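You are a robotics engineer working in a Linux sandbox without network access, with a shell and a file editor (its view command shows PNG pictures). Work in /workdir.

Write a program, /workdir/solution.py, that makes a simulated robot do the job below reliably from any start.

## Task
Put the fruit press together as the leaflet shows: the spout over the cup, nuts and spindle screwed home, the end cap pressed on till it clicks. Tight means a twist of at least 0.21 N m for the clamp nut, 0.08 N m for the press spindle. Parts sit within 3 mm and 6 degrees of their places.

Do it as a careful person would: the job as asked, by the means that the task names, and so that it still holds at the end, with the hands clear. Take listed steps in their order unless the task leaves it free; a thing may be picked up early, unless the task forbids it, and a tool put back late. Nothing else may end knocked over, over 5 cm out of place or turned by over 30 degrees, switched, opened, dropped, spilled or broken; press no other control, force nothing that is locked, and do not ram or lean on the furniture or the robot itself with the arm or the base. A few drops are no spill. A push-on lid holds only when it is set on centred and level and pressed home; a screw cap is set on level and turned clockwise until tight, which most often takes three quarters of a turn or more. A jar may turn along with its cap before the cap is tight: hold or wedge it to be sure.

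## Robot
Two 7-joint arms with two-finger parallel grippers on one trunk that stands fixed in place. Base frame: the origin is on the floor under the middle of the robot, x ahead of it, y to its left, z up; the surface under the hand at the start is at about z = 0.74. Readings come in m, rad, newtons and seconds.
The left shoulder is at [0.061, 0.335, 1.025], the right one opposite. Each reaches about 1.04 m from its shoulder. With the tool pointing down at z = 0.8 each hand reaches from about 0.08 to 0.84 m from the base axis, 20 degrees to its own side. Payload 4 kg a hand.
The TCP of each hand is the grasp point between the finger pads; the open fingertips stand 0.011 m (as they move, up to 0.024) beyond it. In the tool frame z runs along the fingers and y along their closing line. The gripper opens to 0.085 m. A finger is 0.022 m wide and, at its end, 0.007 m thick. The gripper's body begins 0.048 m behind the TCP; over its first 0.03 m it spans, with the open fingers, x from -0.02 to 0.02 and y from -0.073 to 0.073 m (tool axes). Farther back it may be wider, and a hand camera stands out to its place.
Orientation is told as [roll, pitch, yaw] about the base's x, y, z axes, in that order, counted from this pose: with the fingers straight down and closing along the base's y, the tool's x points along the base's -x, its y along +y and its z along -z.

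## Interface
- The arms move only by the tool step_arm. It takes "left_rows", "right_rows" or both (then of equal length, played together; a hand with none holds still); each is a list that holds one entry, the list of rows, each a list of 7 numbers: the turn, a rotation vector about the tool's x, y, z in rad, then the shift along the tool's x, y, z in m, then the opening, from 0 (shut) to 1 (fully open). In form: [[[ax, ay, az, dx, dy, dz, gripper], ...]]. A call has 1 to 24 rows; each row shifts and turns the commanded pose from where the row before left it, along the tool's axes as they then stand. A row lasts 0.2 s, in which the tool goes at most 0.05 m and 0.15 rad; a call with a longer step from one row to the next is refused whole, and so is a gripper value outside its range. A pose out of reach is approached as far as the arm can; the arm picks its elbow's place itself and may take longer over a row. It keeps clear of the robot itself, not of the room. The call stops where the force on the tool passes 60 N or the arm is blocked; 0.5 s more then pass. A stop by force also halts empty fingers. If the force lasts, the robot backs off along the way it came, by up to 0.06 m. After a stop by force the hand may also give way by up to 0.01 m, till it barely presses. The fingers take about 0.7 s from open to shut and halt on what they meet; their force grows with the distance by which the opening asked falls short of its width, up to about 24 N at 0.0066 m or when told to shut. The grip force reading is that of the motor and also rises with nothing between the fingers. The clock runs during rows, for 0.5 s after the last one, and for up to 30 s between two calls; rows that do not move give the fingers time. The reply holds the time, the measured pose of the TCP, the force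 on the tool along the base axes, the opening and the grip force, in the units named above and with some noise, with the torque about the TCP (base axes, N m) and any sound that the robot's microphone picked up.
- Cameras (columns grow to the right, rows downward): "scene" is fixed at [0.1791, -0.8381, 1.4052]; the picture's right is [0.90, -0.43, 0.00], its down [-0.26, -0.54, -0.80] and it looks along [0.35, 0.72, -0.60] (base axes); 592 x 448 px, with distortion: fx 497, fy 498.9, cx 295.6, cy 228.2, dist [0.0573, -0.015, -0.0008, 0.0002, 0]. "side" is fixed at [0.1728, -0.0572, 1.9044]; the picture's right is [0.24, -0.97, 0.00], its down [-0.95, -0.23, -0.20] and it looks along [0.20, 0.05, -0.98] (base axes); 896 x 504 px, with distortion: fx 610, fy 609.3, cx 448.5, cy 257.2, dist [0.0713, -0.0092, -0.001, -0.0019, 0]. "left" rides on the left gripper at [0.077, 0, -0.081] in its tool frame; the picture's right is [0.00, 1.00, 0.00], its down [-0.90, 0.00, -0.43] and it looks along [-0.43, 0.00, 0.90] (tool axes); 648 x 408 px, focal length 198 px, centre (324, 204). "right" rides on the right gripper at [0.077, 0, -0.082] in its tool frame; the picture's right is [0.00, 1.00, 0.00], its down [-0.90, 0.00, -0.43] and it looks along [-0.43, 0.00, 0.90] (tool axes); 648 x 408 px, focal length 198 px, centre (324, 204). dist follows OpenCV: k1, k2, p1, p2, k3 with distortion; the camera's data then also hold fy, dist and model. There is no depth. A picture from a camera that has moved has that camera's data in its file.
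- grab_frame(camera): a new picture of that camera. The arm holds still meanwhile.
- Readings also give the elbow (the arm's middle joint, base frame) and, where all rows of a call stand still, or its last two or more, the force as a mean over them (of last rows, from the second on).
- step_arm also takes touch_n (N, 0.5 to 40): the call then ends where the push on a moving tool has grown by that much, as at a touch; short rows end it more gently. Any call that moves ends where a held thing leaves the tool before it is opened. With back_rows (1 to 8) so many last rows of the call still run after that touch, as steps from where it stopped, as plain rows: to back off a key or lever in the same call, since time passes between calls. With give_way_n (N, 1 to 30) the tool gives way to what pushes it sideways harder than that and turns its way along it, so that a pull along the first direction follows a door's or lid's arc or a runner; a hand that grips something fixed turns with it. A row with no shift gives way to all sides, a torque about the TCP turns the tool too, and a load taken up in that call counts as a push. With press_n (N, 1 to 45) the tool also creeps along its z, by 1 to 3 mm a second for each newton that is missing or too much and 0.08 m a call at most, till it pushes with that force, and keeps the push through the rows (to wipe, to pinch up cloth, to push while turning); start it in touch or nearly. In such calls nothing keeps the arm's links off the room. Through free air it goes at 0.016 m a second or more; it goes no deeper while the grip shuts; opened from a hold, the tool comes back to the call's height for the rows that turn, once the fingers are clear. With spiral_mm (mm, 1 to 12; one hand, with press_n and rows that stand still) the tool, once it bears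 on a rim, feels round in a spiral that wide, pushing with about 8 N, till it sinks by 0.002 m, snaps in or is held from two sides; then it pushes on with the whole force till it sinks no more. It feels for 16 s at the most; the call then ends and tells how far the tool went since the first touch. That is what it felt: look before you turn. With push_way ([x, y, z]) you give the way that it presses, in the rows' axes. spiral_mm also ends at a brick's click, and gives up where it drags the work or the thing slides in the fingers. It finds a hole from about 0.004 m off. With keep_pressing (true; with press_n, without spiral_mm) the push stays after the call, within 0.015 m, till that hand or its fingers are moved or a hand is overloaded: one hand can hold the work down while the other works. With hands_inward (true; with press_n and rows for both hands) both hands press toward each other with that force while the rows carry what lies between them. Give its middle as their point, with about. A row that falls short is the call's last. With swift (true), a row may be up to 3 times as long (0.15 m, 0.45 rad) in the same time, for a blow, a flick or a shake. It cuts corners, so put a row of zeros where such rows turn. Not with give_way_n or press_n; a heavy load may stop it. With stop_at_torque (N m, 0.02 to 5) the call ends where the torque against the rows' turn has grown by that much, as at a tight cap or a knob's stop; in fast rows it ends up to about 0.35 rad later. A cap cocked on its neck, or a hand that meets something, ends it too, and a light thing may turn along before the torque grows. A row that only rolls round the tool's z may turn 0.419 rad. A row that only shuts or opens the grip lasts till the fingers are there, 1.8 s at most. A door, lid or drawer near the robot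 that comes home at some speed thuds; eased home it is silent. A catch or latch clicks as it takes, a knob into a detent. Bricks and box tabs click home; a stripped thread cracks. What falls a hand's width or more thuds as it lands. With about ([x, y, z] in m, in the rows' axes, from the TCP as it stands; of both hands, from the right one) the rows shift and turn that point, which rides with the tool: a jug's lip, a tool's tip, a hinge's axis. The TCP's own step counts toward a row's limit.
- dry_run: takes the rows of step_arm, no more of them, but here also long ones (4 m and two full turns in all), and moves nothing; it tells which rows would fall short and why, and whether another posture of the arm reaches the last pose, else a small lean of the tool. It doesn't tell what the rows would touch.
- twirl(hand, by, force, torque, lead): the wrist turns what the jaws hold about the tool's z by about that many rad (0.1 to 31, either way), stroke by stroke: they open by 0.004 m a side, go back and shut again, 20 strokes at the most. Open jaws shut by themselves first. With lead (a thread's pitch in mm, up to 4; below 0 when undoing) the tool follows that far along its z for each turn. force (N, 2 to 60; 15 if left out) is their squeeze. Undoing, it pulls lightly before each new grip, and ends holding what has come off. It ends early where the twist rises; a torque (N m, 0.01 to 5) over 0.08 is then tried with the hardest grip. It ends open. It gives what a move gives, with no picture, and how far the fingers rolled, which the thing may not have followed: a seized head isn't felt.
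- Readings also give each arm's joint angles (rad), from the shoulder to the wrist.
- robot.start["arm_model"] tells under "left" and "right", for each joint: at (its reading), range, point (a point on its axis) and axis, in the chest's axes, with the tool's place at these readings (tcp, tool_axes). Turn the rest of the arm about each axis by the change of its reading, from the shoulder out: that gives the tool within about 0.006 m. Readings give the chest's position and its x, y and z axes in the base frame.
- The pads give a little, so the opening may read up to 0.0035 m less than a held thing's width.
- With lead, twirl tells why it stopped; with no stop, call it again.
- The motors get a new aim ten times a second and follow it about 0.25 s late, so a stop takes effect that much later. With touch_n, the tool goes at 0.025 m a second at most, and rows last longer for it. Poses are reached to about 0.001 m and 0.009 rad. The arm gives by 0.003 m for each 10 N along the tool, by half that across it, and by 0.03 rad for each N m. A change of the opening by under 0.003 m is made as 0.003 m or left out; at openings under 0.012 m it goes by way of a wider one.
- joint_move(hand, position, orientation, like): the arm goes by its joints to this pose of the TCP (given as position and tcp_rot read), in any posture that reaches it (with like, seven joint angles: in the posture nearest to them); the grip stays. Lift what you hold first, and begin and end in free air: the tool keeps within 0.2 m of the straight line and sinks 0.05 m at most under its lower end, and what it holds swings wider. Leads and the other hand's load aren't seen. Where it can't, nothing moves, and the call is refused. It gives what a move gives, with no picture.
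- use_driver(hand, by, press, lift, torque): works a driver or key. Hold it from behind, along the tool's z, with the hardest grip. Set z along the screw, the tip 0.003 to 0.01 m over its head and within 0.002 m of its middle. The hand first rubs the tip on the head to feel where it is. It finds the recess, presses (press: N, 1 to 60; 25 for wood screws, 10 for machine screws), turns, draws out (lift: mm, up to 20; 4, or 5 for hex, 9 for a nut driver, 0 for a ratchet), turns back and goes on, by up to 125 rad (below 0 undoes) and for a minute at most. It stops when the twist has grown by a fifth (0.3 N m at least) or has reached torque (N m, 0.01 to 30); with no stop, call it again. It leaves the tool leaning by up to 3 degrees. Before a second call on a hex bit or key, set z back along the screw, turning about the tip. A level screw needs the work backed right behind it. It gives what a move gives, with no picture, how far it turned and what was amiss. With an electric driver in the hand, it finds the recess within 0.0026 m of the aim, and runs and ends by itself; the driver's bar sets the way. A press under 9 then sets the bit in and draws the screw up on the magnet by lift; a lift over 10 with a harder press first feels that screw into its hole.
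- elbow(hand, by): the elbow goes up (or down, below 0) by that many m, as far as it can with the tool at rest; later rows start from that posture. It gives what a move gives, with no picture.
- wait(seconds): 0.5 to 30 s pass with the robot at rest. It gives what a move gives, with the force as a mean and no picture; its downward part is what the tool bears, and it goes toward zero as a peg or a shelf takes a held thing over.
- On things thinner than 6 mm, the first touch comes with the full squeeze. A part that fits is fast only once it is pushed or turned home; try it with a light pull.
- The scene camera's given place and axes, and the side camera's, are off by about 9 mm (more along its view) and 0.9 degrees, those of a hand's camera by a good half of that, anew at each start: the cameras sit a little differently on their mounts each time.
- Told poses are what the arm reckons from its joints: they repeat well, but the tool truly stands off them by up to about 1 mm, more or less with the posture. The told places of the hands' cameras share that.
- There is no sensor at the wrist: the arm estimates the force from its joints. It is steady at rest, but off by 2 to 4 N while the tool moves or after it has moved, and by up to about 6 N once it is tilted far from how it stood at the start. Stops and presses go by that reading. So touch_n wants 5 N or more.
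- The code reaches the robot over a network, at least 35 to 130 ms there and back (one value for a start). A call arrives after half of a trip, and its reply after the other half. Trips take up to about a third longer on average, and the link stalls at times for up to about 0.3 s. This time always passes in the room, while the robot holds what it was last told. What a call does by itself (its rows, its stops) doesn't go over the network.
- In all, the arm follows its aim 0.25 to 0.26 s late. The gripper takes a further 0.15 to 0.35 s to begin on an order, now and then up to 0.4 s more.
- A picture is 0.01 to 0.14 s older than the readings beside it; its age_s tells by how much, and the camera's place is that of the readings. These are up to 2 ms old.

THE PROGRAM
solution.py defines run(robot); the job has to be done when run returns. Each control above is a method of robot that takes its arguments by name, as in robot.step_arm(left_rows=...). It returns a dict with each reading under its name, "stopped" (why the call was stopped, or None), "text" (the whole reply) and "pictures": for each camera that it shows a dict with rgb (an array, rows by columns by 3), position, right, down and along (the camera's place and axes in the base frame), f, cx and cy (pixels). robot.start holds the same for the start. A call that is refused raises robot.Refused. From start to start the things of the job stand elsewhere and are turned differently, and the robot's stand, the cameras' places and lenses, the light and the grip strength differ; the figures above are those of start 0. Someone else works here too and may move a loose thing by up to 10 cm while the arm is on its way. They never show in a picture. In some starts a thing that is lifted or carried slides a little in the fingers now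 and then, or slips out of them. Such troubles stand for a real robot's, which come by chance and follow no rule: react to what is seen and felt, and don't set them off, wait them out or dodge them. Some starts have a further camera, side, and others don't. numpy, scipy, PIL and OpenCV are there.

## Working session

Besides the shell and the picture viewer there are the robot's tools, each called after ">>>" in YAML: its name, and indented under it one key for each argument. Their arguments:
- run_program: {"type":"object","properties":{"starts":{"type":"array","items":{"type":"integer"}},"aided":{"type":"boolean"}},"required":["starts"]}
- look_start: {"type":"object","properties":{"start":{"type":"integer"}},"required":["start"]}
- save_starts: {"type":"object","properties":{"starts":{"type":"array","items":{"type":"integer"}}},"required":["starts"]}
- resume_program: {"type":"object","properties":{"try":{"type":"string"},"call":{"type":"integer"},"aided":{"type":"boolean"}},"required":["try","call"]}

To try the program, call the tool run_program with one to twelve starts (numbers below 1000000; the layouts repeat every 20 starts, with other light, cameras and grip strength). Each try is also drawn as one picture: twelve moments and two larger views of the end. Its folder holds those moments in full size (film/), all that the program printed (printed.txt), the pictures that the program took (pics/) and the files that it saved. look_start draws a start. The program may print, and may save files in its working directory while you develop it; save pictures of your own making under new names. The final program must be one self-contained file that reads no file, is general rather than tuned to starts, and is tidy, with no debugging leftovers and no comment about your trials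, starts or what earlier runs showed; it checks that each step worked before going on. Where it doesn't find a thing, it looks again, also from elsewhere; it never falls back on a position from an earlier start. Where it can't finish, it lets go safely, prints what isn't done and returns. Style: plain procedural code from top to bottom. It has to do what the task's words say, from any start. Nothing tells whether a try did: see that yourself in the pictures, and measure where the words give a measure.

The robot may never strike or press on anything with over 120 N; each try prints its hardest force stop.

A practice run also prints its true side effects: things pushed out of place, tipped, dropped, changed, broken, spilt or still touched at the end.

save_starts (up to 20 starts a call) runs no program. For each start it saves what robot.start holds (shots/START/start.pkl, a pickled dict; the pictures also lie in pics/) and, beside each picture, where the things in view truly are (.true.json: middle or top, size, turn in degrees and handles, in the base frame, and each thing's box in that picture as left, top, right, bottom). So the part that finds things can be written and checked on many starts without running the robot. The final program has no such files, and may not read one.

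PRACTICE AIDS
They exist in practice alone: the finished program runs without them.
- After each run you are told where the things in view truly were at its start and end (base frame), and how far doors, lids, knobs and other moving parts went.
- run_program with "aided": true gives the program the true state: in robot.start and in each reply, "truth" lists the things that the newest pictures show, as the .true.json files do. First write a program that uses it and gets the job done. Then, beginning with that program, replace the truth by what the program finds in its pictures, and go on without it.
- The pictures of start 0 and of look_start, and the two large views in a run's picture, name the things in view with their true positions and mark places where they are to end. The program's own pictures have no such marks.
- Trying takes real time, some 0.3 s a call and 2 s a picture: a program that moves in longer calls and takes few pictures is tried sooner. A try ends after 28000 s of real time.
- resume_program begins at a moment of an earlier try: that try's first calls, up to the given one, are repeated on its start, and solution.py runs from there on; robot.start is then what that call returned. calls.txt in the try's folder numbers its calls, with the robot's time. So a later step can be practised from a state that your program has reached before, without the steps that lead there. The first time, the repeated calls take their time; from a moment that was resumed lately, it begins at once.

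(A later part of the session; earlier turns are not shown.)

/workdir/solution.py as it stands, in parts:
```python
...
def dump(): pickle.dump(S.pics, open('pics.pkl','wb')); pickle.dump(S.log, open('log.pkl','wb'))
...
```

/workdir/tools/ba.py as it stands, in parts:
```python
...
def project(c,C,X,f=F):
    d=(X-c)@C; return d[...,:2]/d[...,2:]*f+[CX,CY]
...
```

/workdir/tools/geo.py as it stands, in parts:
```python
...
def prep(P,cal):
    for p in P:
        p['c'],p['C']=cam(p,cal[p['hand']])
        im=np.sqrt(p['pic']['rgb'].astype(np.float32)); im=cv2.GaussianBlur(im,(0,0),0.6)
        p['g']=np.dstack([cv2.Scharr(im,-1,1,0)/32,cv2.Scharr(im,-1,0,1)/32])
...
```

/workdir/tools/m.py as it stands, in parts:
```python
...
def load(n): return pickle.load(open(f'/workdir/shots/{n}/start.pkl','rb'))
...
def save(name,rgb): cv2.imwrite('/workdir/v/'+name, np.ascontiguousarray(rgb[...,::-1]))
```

>>> run_program:
  starts: [2]

```text
start 2: the program ran to its end; ended at 77 s after 64 calls; force stops 0; side effects: none; picture: runs/005_start2/film.png
truly, at the start (base frame, m): press base middle [0.443, 0.144, 0.837], turned -89.0 degrees; juice cup middle [0.438, -0.242, 0.768], turned 90.0 degrees; juice tray middle [0.473, 0.58, 0.764], turned -130.0 degrees; press basket middle [0.498, 0.413, 0.777], turned 113.0 degrees; strainer disc middle [0.334, 0.417, 0.76], turned 86.0 degrees; plunger middle [0.309, 0.525, 0.785], turned 7.0 degrees; yoke bar middle [0.51, -0.14, 0.758], turned -90.0 degrees; hand wheel middle [0.385, -0.366, 0.746], turned 174.0 degrees; spacer sleeve middle [0.272, 0.226, 0.77], turned -11.0 degrees; thick washer middle [0.301, 0.285, 0.744], turned 169.0 degrees; spacer sleeve middle [0.438, -0.095, 0.78],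 turned 90.0 degrees; thick washer middle [0.378, -0.086, 0.754], turned 81.0 degrees; press spindle middle [0.454, -0.135, 0.764], turned -49.0 degrees; end cap middle [0.399, -0.189, 0.759], turned 35.0 degrees; clamp nut middle [0.283, -0.167, 0.759], turned 170.0 degrees; clamp nut middle [0.235, -0.229, 0.749], turned 14.0 degrees
truly, at the end (base frame, m): press base middle [0.443, 0.144, 0.837], turned -89.0 degrees; juice cup middle [0.438, -0.242, 0.768], turned 90.0 degrees; juice tray middle [0.473, 0.58, 0.764], turned -130.0 degrees; press basket middle [0.498, 0.413, 0.777], turned 113.0 degrees; strainer disc middle [0.334, 0.417, 0.76], turned 86.0 degrees; plunger middle [0.309, 0.525, 0.785], turned 7.0 degrees; yoke bar middle [0.51, -0.14, 0.758], turned -90.0 degrees; hand wheel middle [0.385, -0.366, 0.746], turned 174.0 degrees; spacer sleeve middle [0.272, 0.226, 0.77], turned -11.0 degrees; thick washer middle [0.301, 0.285, 0.744], turned 169.0 degrees; spacer sleeve middle [0.438, -0.095, 0.78], turned 90.0 degrees; thick washer middle [0.378, -0.086, 0.754], turned 81.0 degrees; press spindle middle [0.454, -0.135, 0.764], turned -49.0 degrees; end cap middle [0.399, -0.189, 0.759], turned 35.0 degrees; clamp nut middle [0.283, -0.167, 0.759], turned 170.0 degrees; clamp nut middle [0.235, -0.229, 0.749], turned 14.0 degrees
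0997, 0.9997] [0.0, 0.0, 0.0] [0.101, 0.457, -0.656, 1.524, 0.286, 1.26, 2.346]
[0.4471, -0.1004, 0.9998] [0.0, 0.0, 0.0] [0.099, 0.457, -0.656, 1.525, 0.286, 1.258, 2.347]
[0.447, -0.1005, 1.0] [0.0, 0.0, 0.0] [0.098, 0.456, -0.658, 1.524, 0.286, 1.258, 2.347]
[0.446, -0.1, 1.0] [0.0, 0.0, 0.0] [0.099, 0.456, -0.658, 1.525, 0.286, 1.258, 2.346]
rot
[0.4461, -0.1, 1.0002] [0.0, 0.0, 0.0] [0.099, 0.456, -0.658, 1.525, 0.286, 1.258, 2.346]
[0.446, -0.0999, 1.0001] [0.0, 0.0, -0.009] [0.099, 0.454, -0.656, 1.525, 0.284, 1.258, 2.337]
[0.4461, -0.1, 1.0002] [0.0, 0.0, -0.009] [0.099, 0.454, -0.656, 1.525, 0.284, 1.258, 2.337]
[0.4461, -0.1, 1.0001] [0.0, 0.0, -0.009] [0.099, 0.454, -0.656, 1.525, 0.284, 1.258, 2.337]
[0.446, -0.0999, 1.0001] [0.0, 0.0, -0.017] [0.101, 0.454, -0.654, 1.525, 0.284, 1.258, 2.33]
[0.446, -0.0999, 1.0001] [0.0, 0.0, -0.017] [0.101, 0.454, -0.654, 1.525, 0.284, 1.258, 2.33]
[0.446, -0.0999, 1.0001] [0.0, 0.0, -0.017] [0.101, 0.454, -0.654, 1.525, 0.284, 1.258, 2.33]
[0.4472, -0.1001, 1.0003] [0.0, 0.0, -0.026] [0.103, 0.456, -0.651, 1.524, 0.284, 1.258, 2.323]
{'stopped': None, 'text': 'right hand would fall short: row 4 (row 4: joint 4 at its end (1 is at the shoulder); short by 0.245 m and 0.0 rad; no clear posture reaches the last pose from here)', 'right hand would fall short': 'row 4 (row 4: joint 4 at its end (1 is at the shoulder); short by 0.245 m and 0.0 rad; no clear posture reaches the last pose from here)', 'pictures': {}}
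{'stopped': None, 'text': 'every row is in reach', 'every row is in reach': '', 'pictures': {}}
move right [ 0.42 -0.05  1.02] err [-0.5  0.1  0.3] [0. 0. 0.] F [-0.7, -2.6, 0.0] w 0.085 q7 2.224 None t 44.4
move left [0.3  0.2  1.05] err [ 0.4  0.5 -1. ] [7. 0. 0.] F [-0.3, 0.1, 0.8] w 0.085 q7 2.489 None t 46.6
move right [ 0.42 -0.05  1.02] err [-0.7 -0.1 -0.1] [ 0.  2. -3.] F [2.4, -0.7, 1.3] w 0.085 q7 0.792 None t 49.6
move left [0.42 0.13 1.03] err [-4.1 -0.5  0.1] [-12. -28. -31.] F [-15.3, 3.1, 2.3] w 0.085 q7 1.775 None t 52.7
move left [0.42 0.1  1.04] err [ 2.9 10.7 -3. ] [481. 539. 321.] F [0.7, -1.1, 1.0] w 0.085 q7 3.061 None t 57.4
move right [ 0.42 -0.05  1.02] err [-1.3 -1.8 -1.1] [  -3.   -3. 1284.] F [-0.3, 0.0, 0.7] w 0.085 q7 -3.061 None t 66.2
move right [ 0.42 -0.05  1.02] err [-2. -5. -2.] [  -5.  -11. 1266.] F [0.1, 1.4, -0.1] w 0.0257 q7 -3.063 None t 70.8
move right [ 0.42 -0.05  1.02] err [-3.  -7.6 -3.2] [  -2.  -13. 1252.] F [0.1, 0.2, 1.3] w 0.0129 q7 -3.061 None t 75.5
```

```bash
cd /workdir; head -46 $(ls -d runs/* | tail -1)/printed.txt; cat > /tmp/s.py <<'EOF'
import sys,glob; sys.path.insert(0,'/workdir/tools')
from geo import *
P=pickle.load(open(sorted(glob.glob('runs/*'))[-1]+'/pics.pkl','rb'))
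prep(P,pickle.load(open('v/cal2.pkl','rb')))
def warp(p,O,A,B,na,nb,s):
    gi,gj=np.mgrid[0:na,0:nb]; X=np.array(O)+gi[...,None]*s*np.array(A)+gj[...,None]*s*np.array(B)
    uv=project(p['c'],p['C'],X).astype(np.float32)
    im=cv2.remap(p['pic']['rgb'],uv[...,0],uv[...,1],cv2.INTER_CUBIC); return (255*(im/255.)**0.5).astype(np.uint8)
def ticks(im,step):
    im=im.copy()
    for k in range(0,im.shape[0],step):
        for j in range(0,im.shape[1],step): im[k:k+2,j:j+2]=(255,0,255)
    return im
ims=[]
for p in P[::2]:
    t,R=p['other']; ims.append(ticks(warp(p,t-0.11*R[:,2]-0.09*R[:,1]-0.011*R[:,0],R[:,2],R[:,1],450,540,0.001/3),30))
save('a.png',np.vstack([np.hstack(ims),np.hstack([cv2.resize(p['pic']['rgb'],(540,340)) for p in P[1::2]])]))
EOF
python3 /tmp/s.py
```

```text
move left [0.3  0.55 1.1 ] err [ 0.3 -0.5  0.1] [ 0. -2.  0.] F [-0.6, -1.1, 0.4] w 0.085 q7 2.92 None t 3.0
move right [ 0.45 -0.1   1.  ] err [-0.2  0.   0.4] [ 0. -2.  0.] F [1.7, 1.0, 1.6] w 0.085 q7 2.351 None t 4.1
[0.4503, -0.1, 1.0001] [0.0, 0.0, 0.0] [0.103, 0.461, -0.649, 1.513, 0.286, 1.264, 2.351]
[0.4492, -0.1, 1.0005] [0.0, 0.0, 0.0] [0.103, 0.459, -0.651, 1.517, 0.286, 1.262, 2.351]
[0.4493, -0.1, 1.0004] [0.0, 0.0, 0.0] [0.103, 0.459, -0.651, 1.517, 0.286, 1.262, 2.351]
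[0.4493, -0.1, 1.0004] [0.0, 0.0, 0.0] [0.103, 0.459, -0.651, 1.517, 0.286, 1.262, 2.351]
[0.4484, -0.1001, 1.0002] [0.0, 0.0, 0.0] [0.103, 0.457, -0.651, 1.52, 0.284, 1.26, 2.349]
[0.4485, -0.1, 1.0001] [0.0, 0.0, 0.0] [0.103, 0.457, -0.651, 1.52, 0.284, 1.26, 2.349]
[0.4485, -0.1, 1.0002] [0.0, 0.0, 0.0] [0.103, 0.457, -0.651, 1.52, 0.284, 1.26, 2.349]
[0.4479, -0.1001, 1.0001] [0.0, 0.0, 0.0] [0.101, 0.456, -0.651, 1.522, 0.284, 1.26, 2.349]
[0.4479, -0.1001, 0.9999] [0.0, 0.0, 0.0] [0.101, 0.457, -0.651, 1.522, 0.284, 1.26, 2.349]
[0.4465, -0.1, 1.0002] [0.0, 0.0, 0.0] [0.101, 0.454, -0.653, 1.525, 0.284, 1.258, 2.349]
[0.4466, -0.1, 1.0001] [0.0, 0.0, 0.0] [0.101, 0.454, -0.653, 1.525, 0.284, 1.258, 2.349]
[0.4466, -0.1, 1.0002] [0.0, 0.0, 0.0] [0.101, 0.454, -0.653, 1.525, 0.284, 1.258, 2.349]
[0.4466, -0.1, 1.0002] [0.0, 0.0, 0.0] [0.101, 0.454, -0.653, 1.525, 0.284, 1.258, 2.349]
[0.4458, -0.1005, 1.0002] [0.0, 0.0, 0.0] [0.101, 0.452, -0.653, 1.529, 0.283, 1.257, 2.347]
back
[0.4458, -0.1005, 1.0001] [0.0, 0.0, 0.0] [0.101, 0.452, -0.653, 1.529, 0.283, 1.257, 2.347]
[0.4465, -0.1002, 1.0] [0.0, 0.0, 0.0] [0.101, 0.456, -0.653, 1.525, 0.284, 1.258, 2.349]
[0.4465, -0.1002, 1.0001] [0.0, 0.0, 0.0] [0.101, 0.454, -0.653, 1.525, 0.284, 1.258, 2.349]
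[0.4464, -0.1002, 1.0001] [0.0, 0.0, 0.0] [0.101, 0.454, -0.653, 1.525, 0.284, 1.258, 2.349]
[0.4477, -0.1001, 1.0] [0.0, 0.0, 0.0] [0.103, 0.457, -0.651, 1.522, 0.284, 1.26, 2.349]
[0.4476, -0.1001, 1.0001] [0.0, 0.0, 0.0] [0.103, 0.457, -0.651, 1.522, 0.284, 1.26, 2.349]
[0.4476, -0.1001, 1.0001] [0.0, 0.0, 0.0] [0.103, 0.457, -0.651, 1.522, 0.284, 1.26, 2.349]
[0.4476, -0.1001, 1.0001] [0.0, 0.0, 0.0] [0.103, 0.457, -0.651, 1.522, 0.284, 1.26, 2.349]
hops
[0.4479, -0.1, 1.0002] [0.0, 0.0, 0.0] [0.103, 0.457, -0.653, 1.52, 0.284, 1.26, 2.349]
[0.4478, -0.0998, 0.9999] [0.0, 0.0, 0.0] [0.103, 0.457, -0.653, 1.52, 0.286, 1.26, 2.347]
[0.4478, -0.1005, 1.0003] [0.0, 0.0, 0.0] [0.099, 0.457, -0.654, 1.522, 0.286, 1.26, 2.349]
[0.4472, -0.1, 0.9999] [0.0, 0.0, 0.0] [0.101, 0.457, -0.654, 1.524, 0.286, 1.258, 2.347]
[0.4472, -0.0997, 0.9997] [0.0, 0.0, 0.0] [0.101, 0.457, -0.656, 1.524, 0.286, 1.26, 2.346]
[0.4471, -0.1004, 0.9998] [0.0, 0.0, 0.0] [0.099, 0.457, -0.656, 1.525, 0.286, 1.258, 2.347]
[0.447, -0.1005, 1.0] [0.0, 0.0, 0.0] [0.098, 0.456, -0.658, 1.524, 0.286, 1.258, 2.347]
[0.446, -0.1, 1.0] [0.0, 0.0, 0.0] [0.099, 0.456, -0.658, 1.525, 0.286, 1.258, 2.346]
rot
[0.4461, -0.1, 1.0002] [0.0, 0.0, 0.0] [0.099, 0.456, -0.658, 1.525, 0.286, 1.258, 2.346]
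[0.446, -0.0999, 1.0001] [0.0, 0.0, -0.009] [0.099, 0.454, -0.656, 1.525, 0.284, 1.258, 2.337]
[0.4461, -0.1, 1.0002] [0.0, 0.0, -0.009] [0.099, 0.454, -0.656, 1.525, 0.284, 1.258, 2.337]
[0.4461, -0.1, 1.0001] [0.0, 0.0, -0.009] [0.099, 0.454, -0.656, 1.525, 0.284, 1.258, 2.337]
[0.446, -0.0999, 1.0001] [0.0, 0.0, -0.017] [0.101, 0.454, -0.654, 1.525, 0.284, 1.258, 2.33]
[0.446, -0.0999, 1.0001] [0.0, 0.0, -0.017] [0.101, 0.454, -0.654, 1.525, 0.284, 1.258, 2.33]
[0.446, -0.0999, 1.0001] [0.0, 0.0, -0.017] [0.101, 0.454, -0.654, 1.525, 0.284, 1.258, 2.33]
[0.4472, -0.1001, 1.0003] [0.0, 0.0, -0.026] [0.103, 0.456, -0.651, 1.524, 0.284, 1.258, 2.323]
{'stopped': None, 'text': 'right hand would fall short: row 4 (row 4: joint 4 at its end (1 is at the shoulder); short by 0.245 m and 0.0 rad; no clear posture reaches the last pose from here)', 'right hand would fall short': 'row 4 (row 4: joint 4 at its end (1 is at the shoulder); short by 0.245 m and 0.0 rad; no clear posture reaches the last pose from here)', 'pictures': {}}
{'stopped': None, 'text': 'every row is in reach', 'every row is in reach': '', 'pictures': {}}
move right [ 0.42 -0.05  1.02] err [-0.5  0.1  0.3] [0. 0. 0.] F [-0.7, -2.6, 0.0] w 0.085 q7 2.224 None t 44.4
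```

View /workdir/v/a.png

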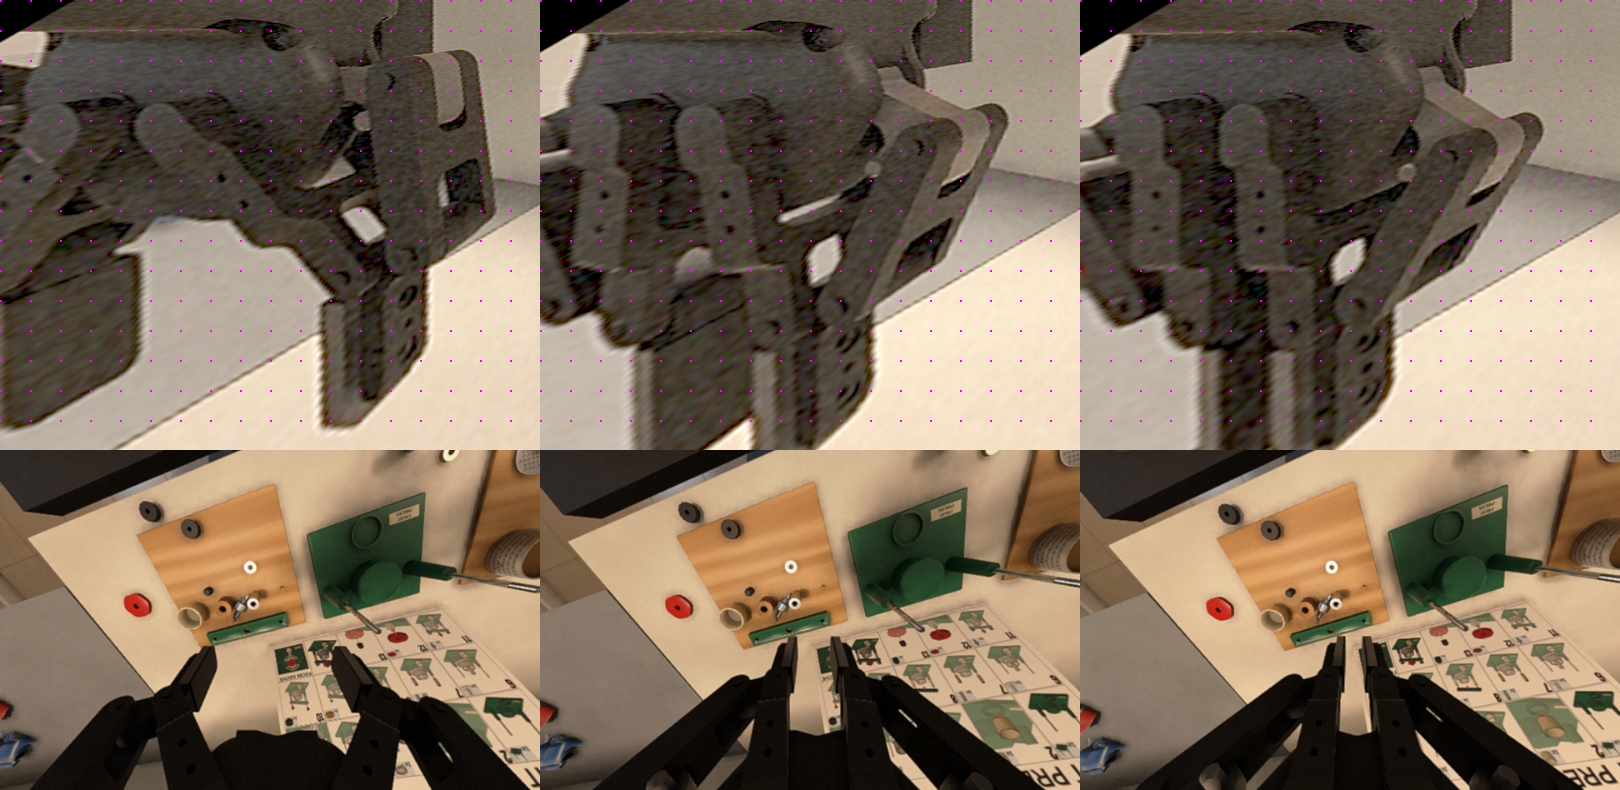

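```bash
cd /workdir; mkdir -p src; cat > src/00_head.py <<'EOF'
"""Put the fruit press together as the leaflet shows.

Both hand cameras are calibrated from a survey of the table. Every part is found by fitting a
small edge model to several pictures, is looked at again just before it is taken, is checked in
the hand, is set down by touch and is checked in its place before the next step begins.
Lengths are in metres, except in the part models, which are written in millimetres.
"""
from types import SimpleNamespace as Record

import cv2
import numpy as np
from scipy.optimize import least_squares
from scipy.spatial.transform import Rotation

PI = np.pi
MM = 0.001
UP = np.array([0.0, 0.0, 1.0])
SIDE = {"left": 1, "right": -1}
TOOL_DOWN = np.diag([-1.0, 1.0, -1.0])
BOARD_THICKNESS = 0.010

# The hand camera as it is meant to sit on the tool; its true seat is found in calibrate().
CAMERA_PLACE = np.array([0.077, 0.0, -0.082])
CAMERA_AXES = np.array([[0, -0.90245, -0.4308], [1, 0, 0], [0, -0.4308, 0.90245]])

S = Record()  # what the program knows of the robot and the table


class Trouble(Exception):
    """A step did not work out; the caller may look again and retry."""


# ---------------------------------------------------------------- geometry

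def turn(vector):
    return Rotation.from_rotvec(vector).as_matrix()


def spin(angle):
    return turn([0, 0, angle])


def norm(v):
    return np.linalg.norm(v, axis=-1)


def unit(v):
    return v / (norm(v)[..., None] + 1e-12)


def wrap(angle, period=2 * PI):
    return (angle + period / 2) % period - period / 2


def heading(angle):
    angle = np.asarray(angle, float)
    return np.stack([np.cos(angle), np.sin(angle), 0 * angle], -1)


def lean_of(axis):
    """The level rotation vector that tips the vertical onto this axis."""
    hinge = np.cross(UP, axis)
    if norm(hinge) < 1e-9:
        return np.array([0.0 if axis[2] > 0 else PI, 0.0, 0.0])
    return unit(hinge) * np.arctan2(norm(hinge), axis[2])


def yaw_of(axes):
    """The turn about the vertical that is left once the lean of the z axis is taken out."""
    level = turn(-lean_of(axes[:, 2])) @ axes
    return np.arctan2(level[1, 0], level[0, 0])


def pose(p, yaw, lean=(0, 0, 0)):
    """A tool pose. The yaw is not wrapped, so it also tells how far the wrist is wound."""
    lean = np.array(lean, float)
    return Record(p=np.array(p, float), yaw=float(yaw), lean=lean, R=turn(lean) @ spin(yaw) @ TOOL_DOWN)


def pose_from(p, axes, near_yaw):
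    upright = axes @ TOOL_DOWN
    return pose(p, near_yaw + wrap(yaw_of(upright) - near_yaw), lean_of(upright[:, 2]))


def shifted(at, by):
    return pose(at.p + by, at.yaw, at.lean)


def between(a, b, share):
    return pose(a.p + share * (b.p - a.p), a.yaw + share * (b.yaw - a.yaw), a.lean + share * (b.lean - a.lean))


EOF
cat > src/10_arm.py <<'EOF'
# ---------------------------------------------------------------- moving the arms

def command(name, **arguments):
    reply = getattr(S.robot, name)(**arguments)
    if "left_position" in reply:
        S.reading = reply
    return reply


def measured(hand):
    axes = Rotation.from_euler("xyz", S.reading[hand + "_tcp_rot"]).as_matrix() @ TOOL_DOWN
    wound = SIDE[hand] * (2.4 - S.reading[hand + "_joint angles"][6])
    return pose_from(S.reading[hand + "_position"], axes, wound)


def jaw_width(hand):
    return S.reading[hand + "_gripper_width"]


def tip_reach(width):
    """How far the fingertips stand beyond the TCP at this opening."""
    return np.sqrt(0.05715 ** 2 - (width / 2 - 0.0049) ** 2) - 0.0325


def row(hand, a, b):
    rotation = Rotation.from_matrix(a.R.T @ b.R).as_rotvec()
    return [float(x) for x in (*rotation, *(a.R.T @ (b.p - a.p)), S.jaw[hand] / 0.085)]


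def play(hand, poses, **options):
    """Send one row for each pose. Returns the last reply."""
    for first in range(0, len(poses), 24):
        chunk = [S.aim[hand]] + poses[first:first + 24]
        rows = [row(hand, a, b) for a, b in zip(chunk, chunk[1:])]
        reply = command("step_arm", **{hand + "_rows": [rows]}, **options)
        now, goal = measured(hand), chunk[-1]
        astray = norm(now.p - goal.p) > 0.008 or norm(now.R - goal.R).max() > 0.04
        S.aim[hand] = now if reply["stopped"] or astray or "press_n" in options else goal
        if reply["stopped"] or astray:
            break
    return reply


def line(a, b, step):
    angle = abs(b.yaw - a.yaw) + norm(b.lean - a.lean)
    count = int(max(1, np.ceil(norm(b.p - a.p) / step), np.ceil(angle / 0.14)))
    return [between(a, b, (i + 1) / count) for i in range(count)]


def go(hand, *goals, step=0.045):
    """Move through free air by way of these poses and come to rest at the last."""
    for attempt in range(2):
        corners = [S.aim[hand], *(goals[-1:] if attempt else goals)]
        poses = [q for a, b in zip(corners, corners[1:]) for q in line(a, b, step)]
        reply = play(hand, poses + poses[-1:])
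        now = measured(hand)
        if reply["stopped"] or norm(now.p - goals[-1].p) > 0.008 or norm(now.R - goals[-1].R).max() > 0.04:
            raise Trouble(f"the {hand} arm fell short of its goal: {reply['stopped']}")
        if norm(now.p - goals[-1].p) < 0.0016:
            return
        S.aim[hand] = now


def set_jaw(hand, width):
    S.jaw[hand] = float(np.clip(width, 0, 0.085))
    return play(hand, [S.aim[hand]] * 3)


EOF
cat > src/20_pictures.py <<'EOF'
# ---------------------------------------------------------------- pictures

def seat_camera(view, seat):
    view.c = view.p + view.R @ (CAMERA_PLACE + seat[:3])
    view.C = view.R @ turn(seat[3:]) @ CAMERA_AXES


def make_view(hand, picture, position, width):
    axes = np.stack([picture["right"], picture["down"], picture["along"]], 1) @ CAMERA_AXES.T
    view = Record(hand=hand, rgb=picture["rgb"], p=np.array(position), R=Rotation.from_matrix(axes).as_matrix(),
                  f=picture["f"], centre=np.array([picture["cx"], picture["cy"]]) - 0.5, width=width)
    soft = cv2.GaussianBlur(np.sqrt(view.rgb.astype(np.float32)), (0, 0), 0.7)
    soft *= 12 / np.percentile(soft[:220], 80)
    view.gx, view.gy = cv2.Scharr(soft, -1, 1, 0) / 32, cv2.Scharr(soft, -1, 0, 1) / 32
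    seat_camera(view, S.seat[hand])
    return view


def snap(hand):
    picture = command("grab_frame", camera=hand)["pictures"][hand]
    return make_view(hand, picture, S.reading[hand + "_position"], jaw_width(hand))


def project(view, points):
    d = (points - view.c) @ view.C
    return d[..., :2] / np.maximum(d[..., 2:], 1e-3) * view.f + view.centre


def rays(view, pixels):
    flat = (pixels - view.centre) / view.f
    return unit(np.concatenate([flat, np.ones_like(flat[..., :1])], -1) @ view.C.T)


EOF
cat > tools/dev.py <<'EOF'

# ---- development hooks
import pickle as _pk, time as _tm
_log = []
_make_view = make_view
def make_view(hand, picture, position, width):
    v = _make_view(hand, picture, position, width)
    v.n = len(_log)
    _log.append(dict(hand=hand, picture=picture, position=position, width=width, t=S.reading['t'], tag=getattr(S, 'tag', '')))
    return v
def _dump(): _pk.dump(_log, open('views.pkl', 'wb'))
EOF
cat > /tmp/x.py <<'EOF'
def survey_poses(hand):
    s = SIDE[hand]
    stops = [(0.40, 0.46, 0.98, 0, 0), (0.40, 0.28, 0.98, 0, 0), (0.40, 0.10, 0.98, 0, 0), (0.44, 0.08, 1.04, 0, -0.5),
             (0.56, 0.06, 1.04, 0, 0), (0.60, 0.26, 1.04, 0, 0), (0.60, 0.46, 1.04, 0, 0), (0.56, 0.36, 1.04, PI, 0),
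             (0.48, 0.16, 1.04, PI, 0), (0.46, 0.08, 1.04, PI, -0.5), (0.44, 0.12, 1.04, PI / 2, -0.3)]
    return [pose([x, 0.06 + s * y, z], s * yaw, [0, lean, 0]) for x, y, z, yaw, lean in stops]
def parking(hand): return pose([0.32, SIDE[hand] * 0.62, 1.06], SIDE[hand] * 1.0)
def run(robot):
    S.robot, S.reading = robot, robot.start
    S.aim = {h: measured(h) for h in SIDE}; S.jaw = {h: 0.085 for h in SIDE}; S.seat = {h: np.zeros(6) for h in SIDE}
    t0=_tm.time()
    try:
        for h in SIDE:
            go(h, shifted(S.aim[h], UP * max(0, 1.04 - S.aim[h].p[2])), parking(h))
        for h in SIDE:
            for q in survey_poses(h):
                go(h, q); snap(h)
            go(h, parking(h))
    except Trouble as e: print(e, measured(h), S.reading['text'])
    _dump(); print('real', _tm.time()-t0)
EOF
cat src/00_head.py src/10_arm.py src/20_pictures.py tools/dev.py /tmp/x.py > solution.py
```

```text
(no output)
```

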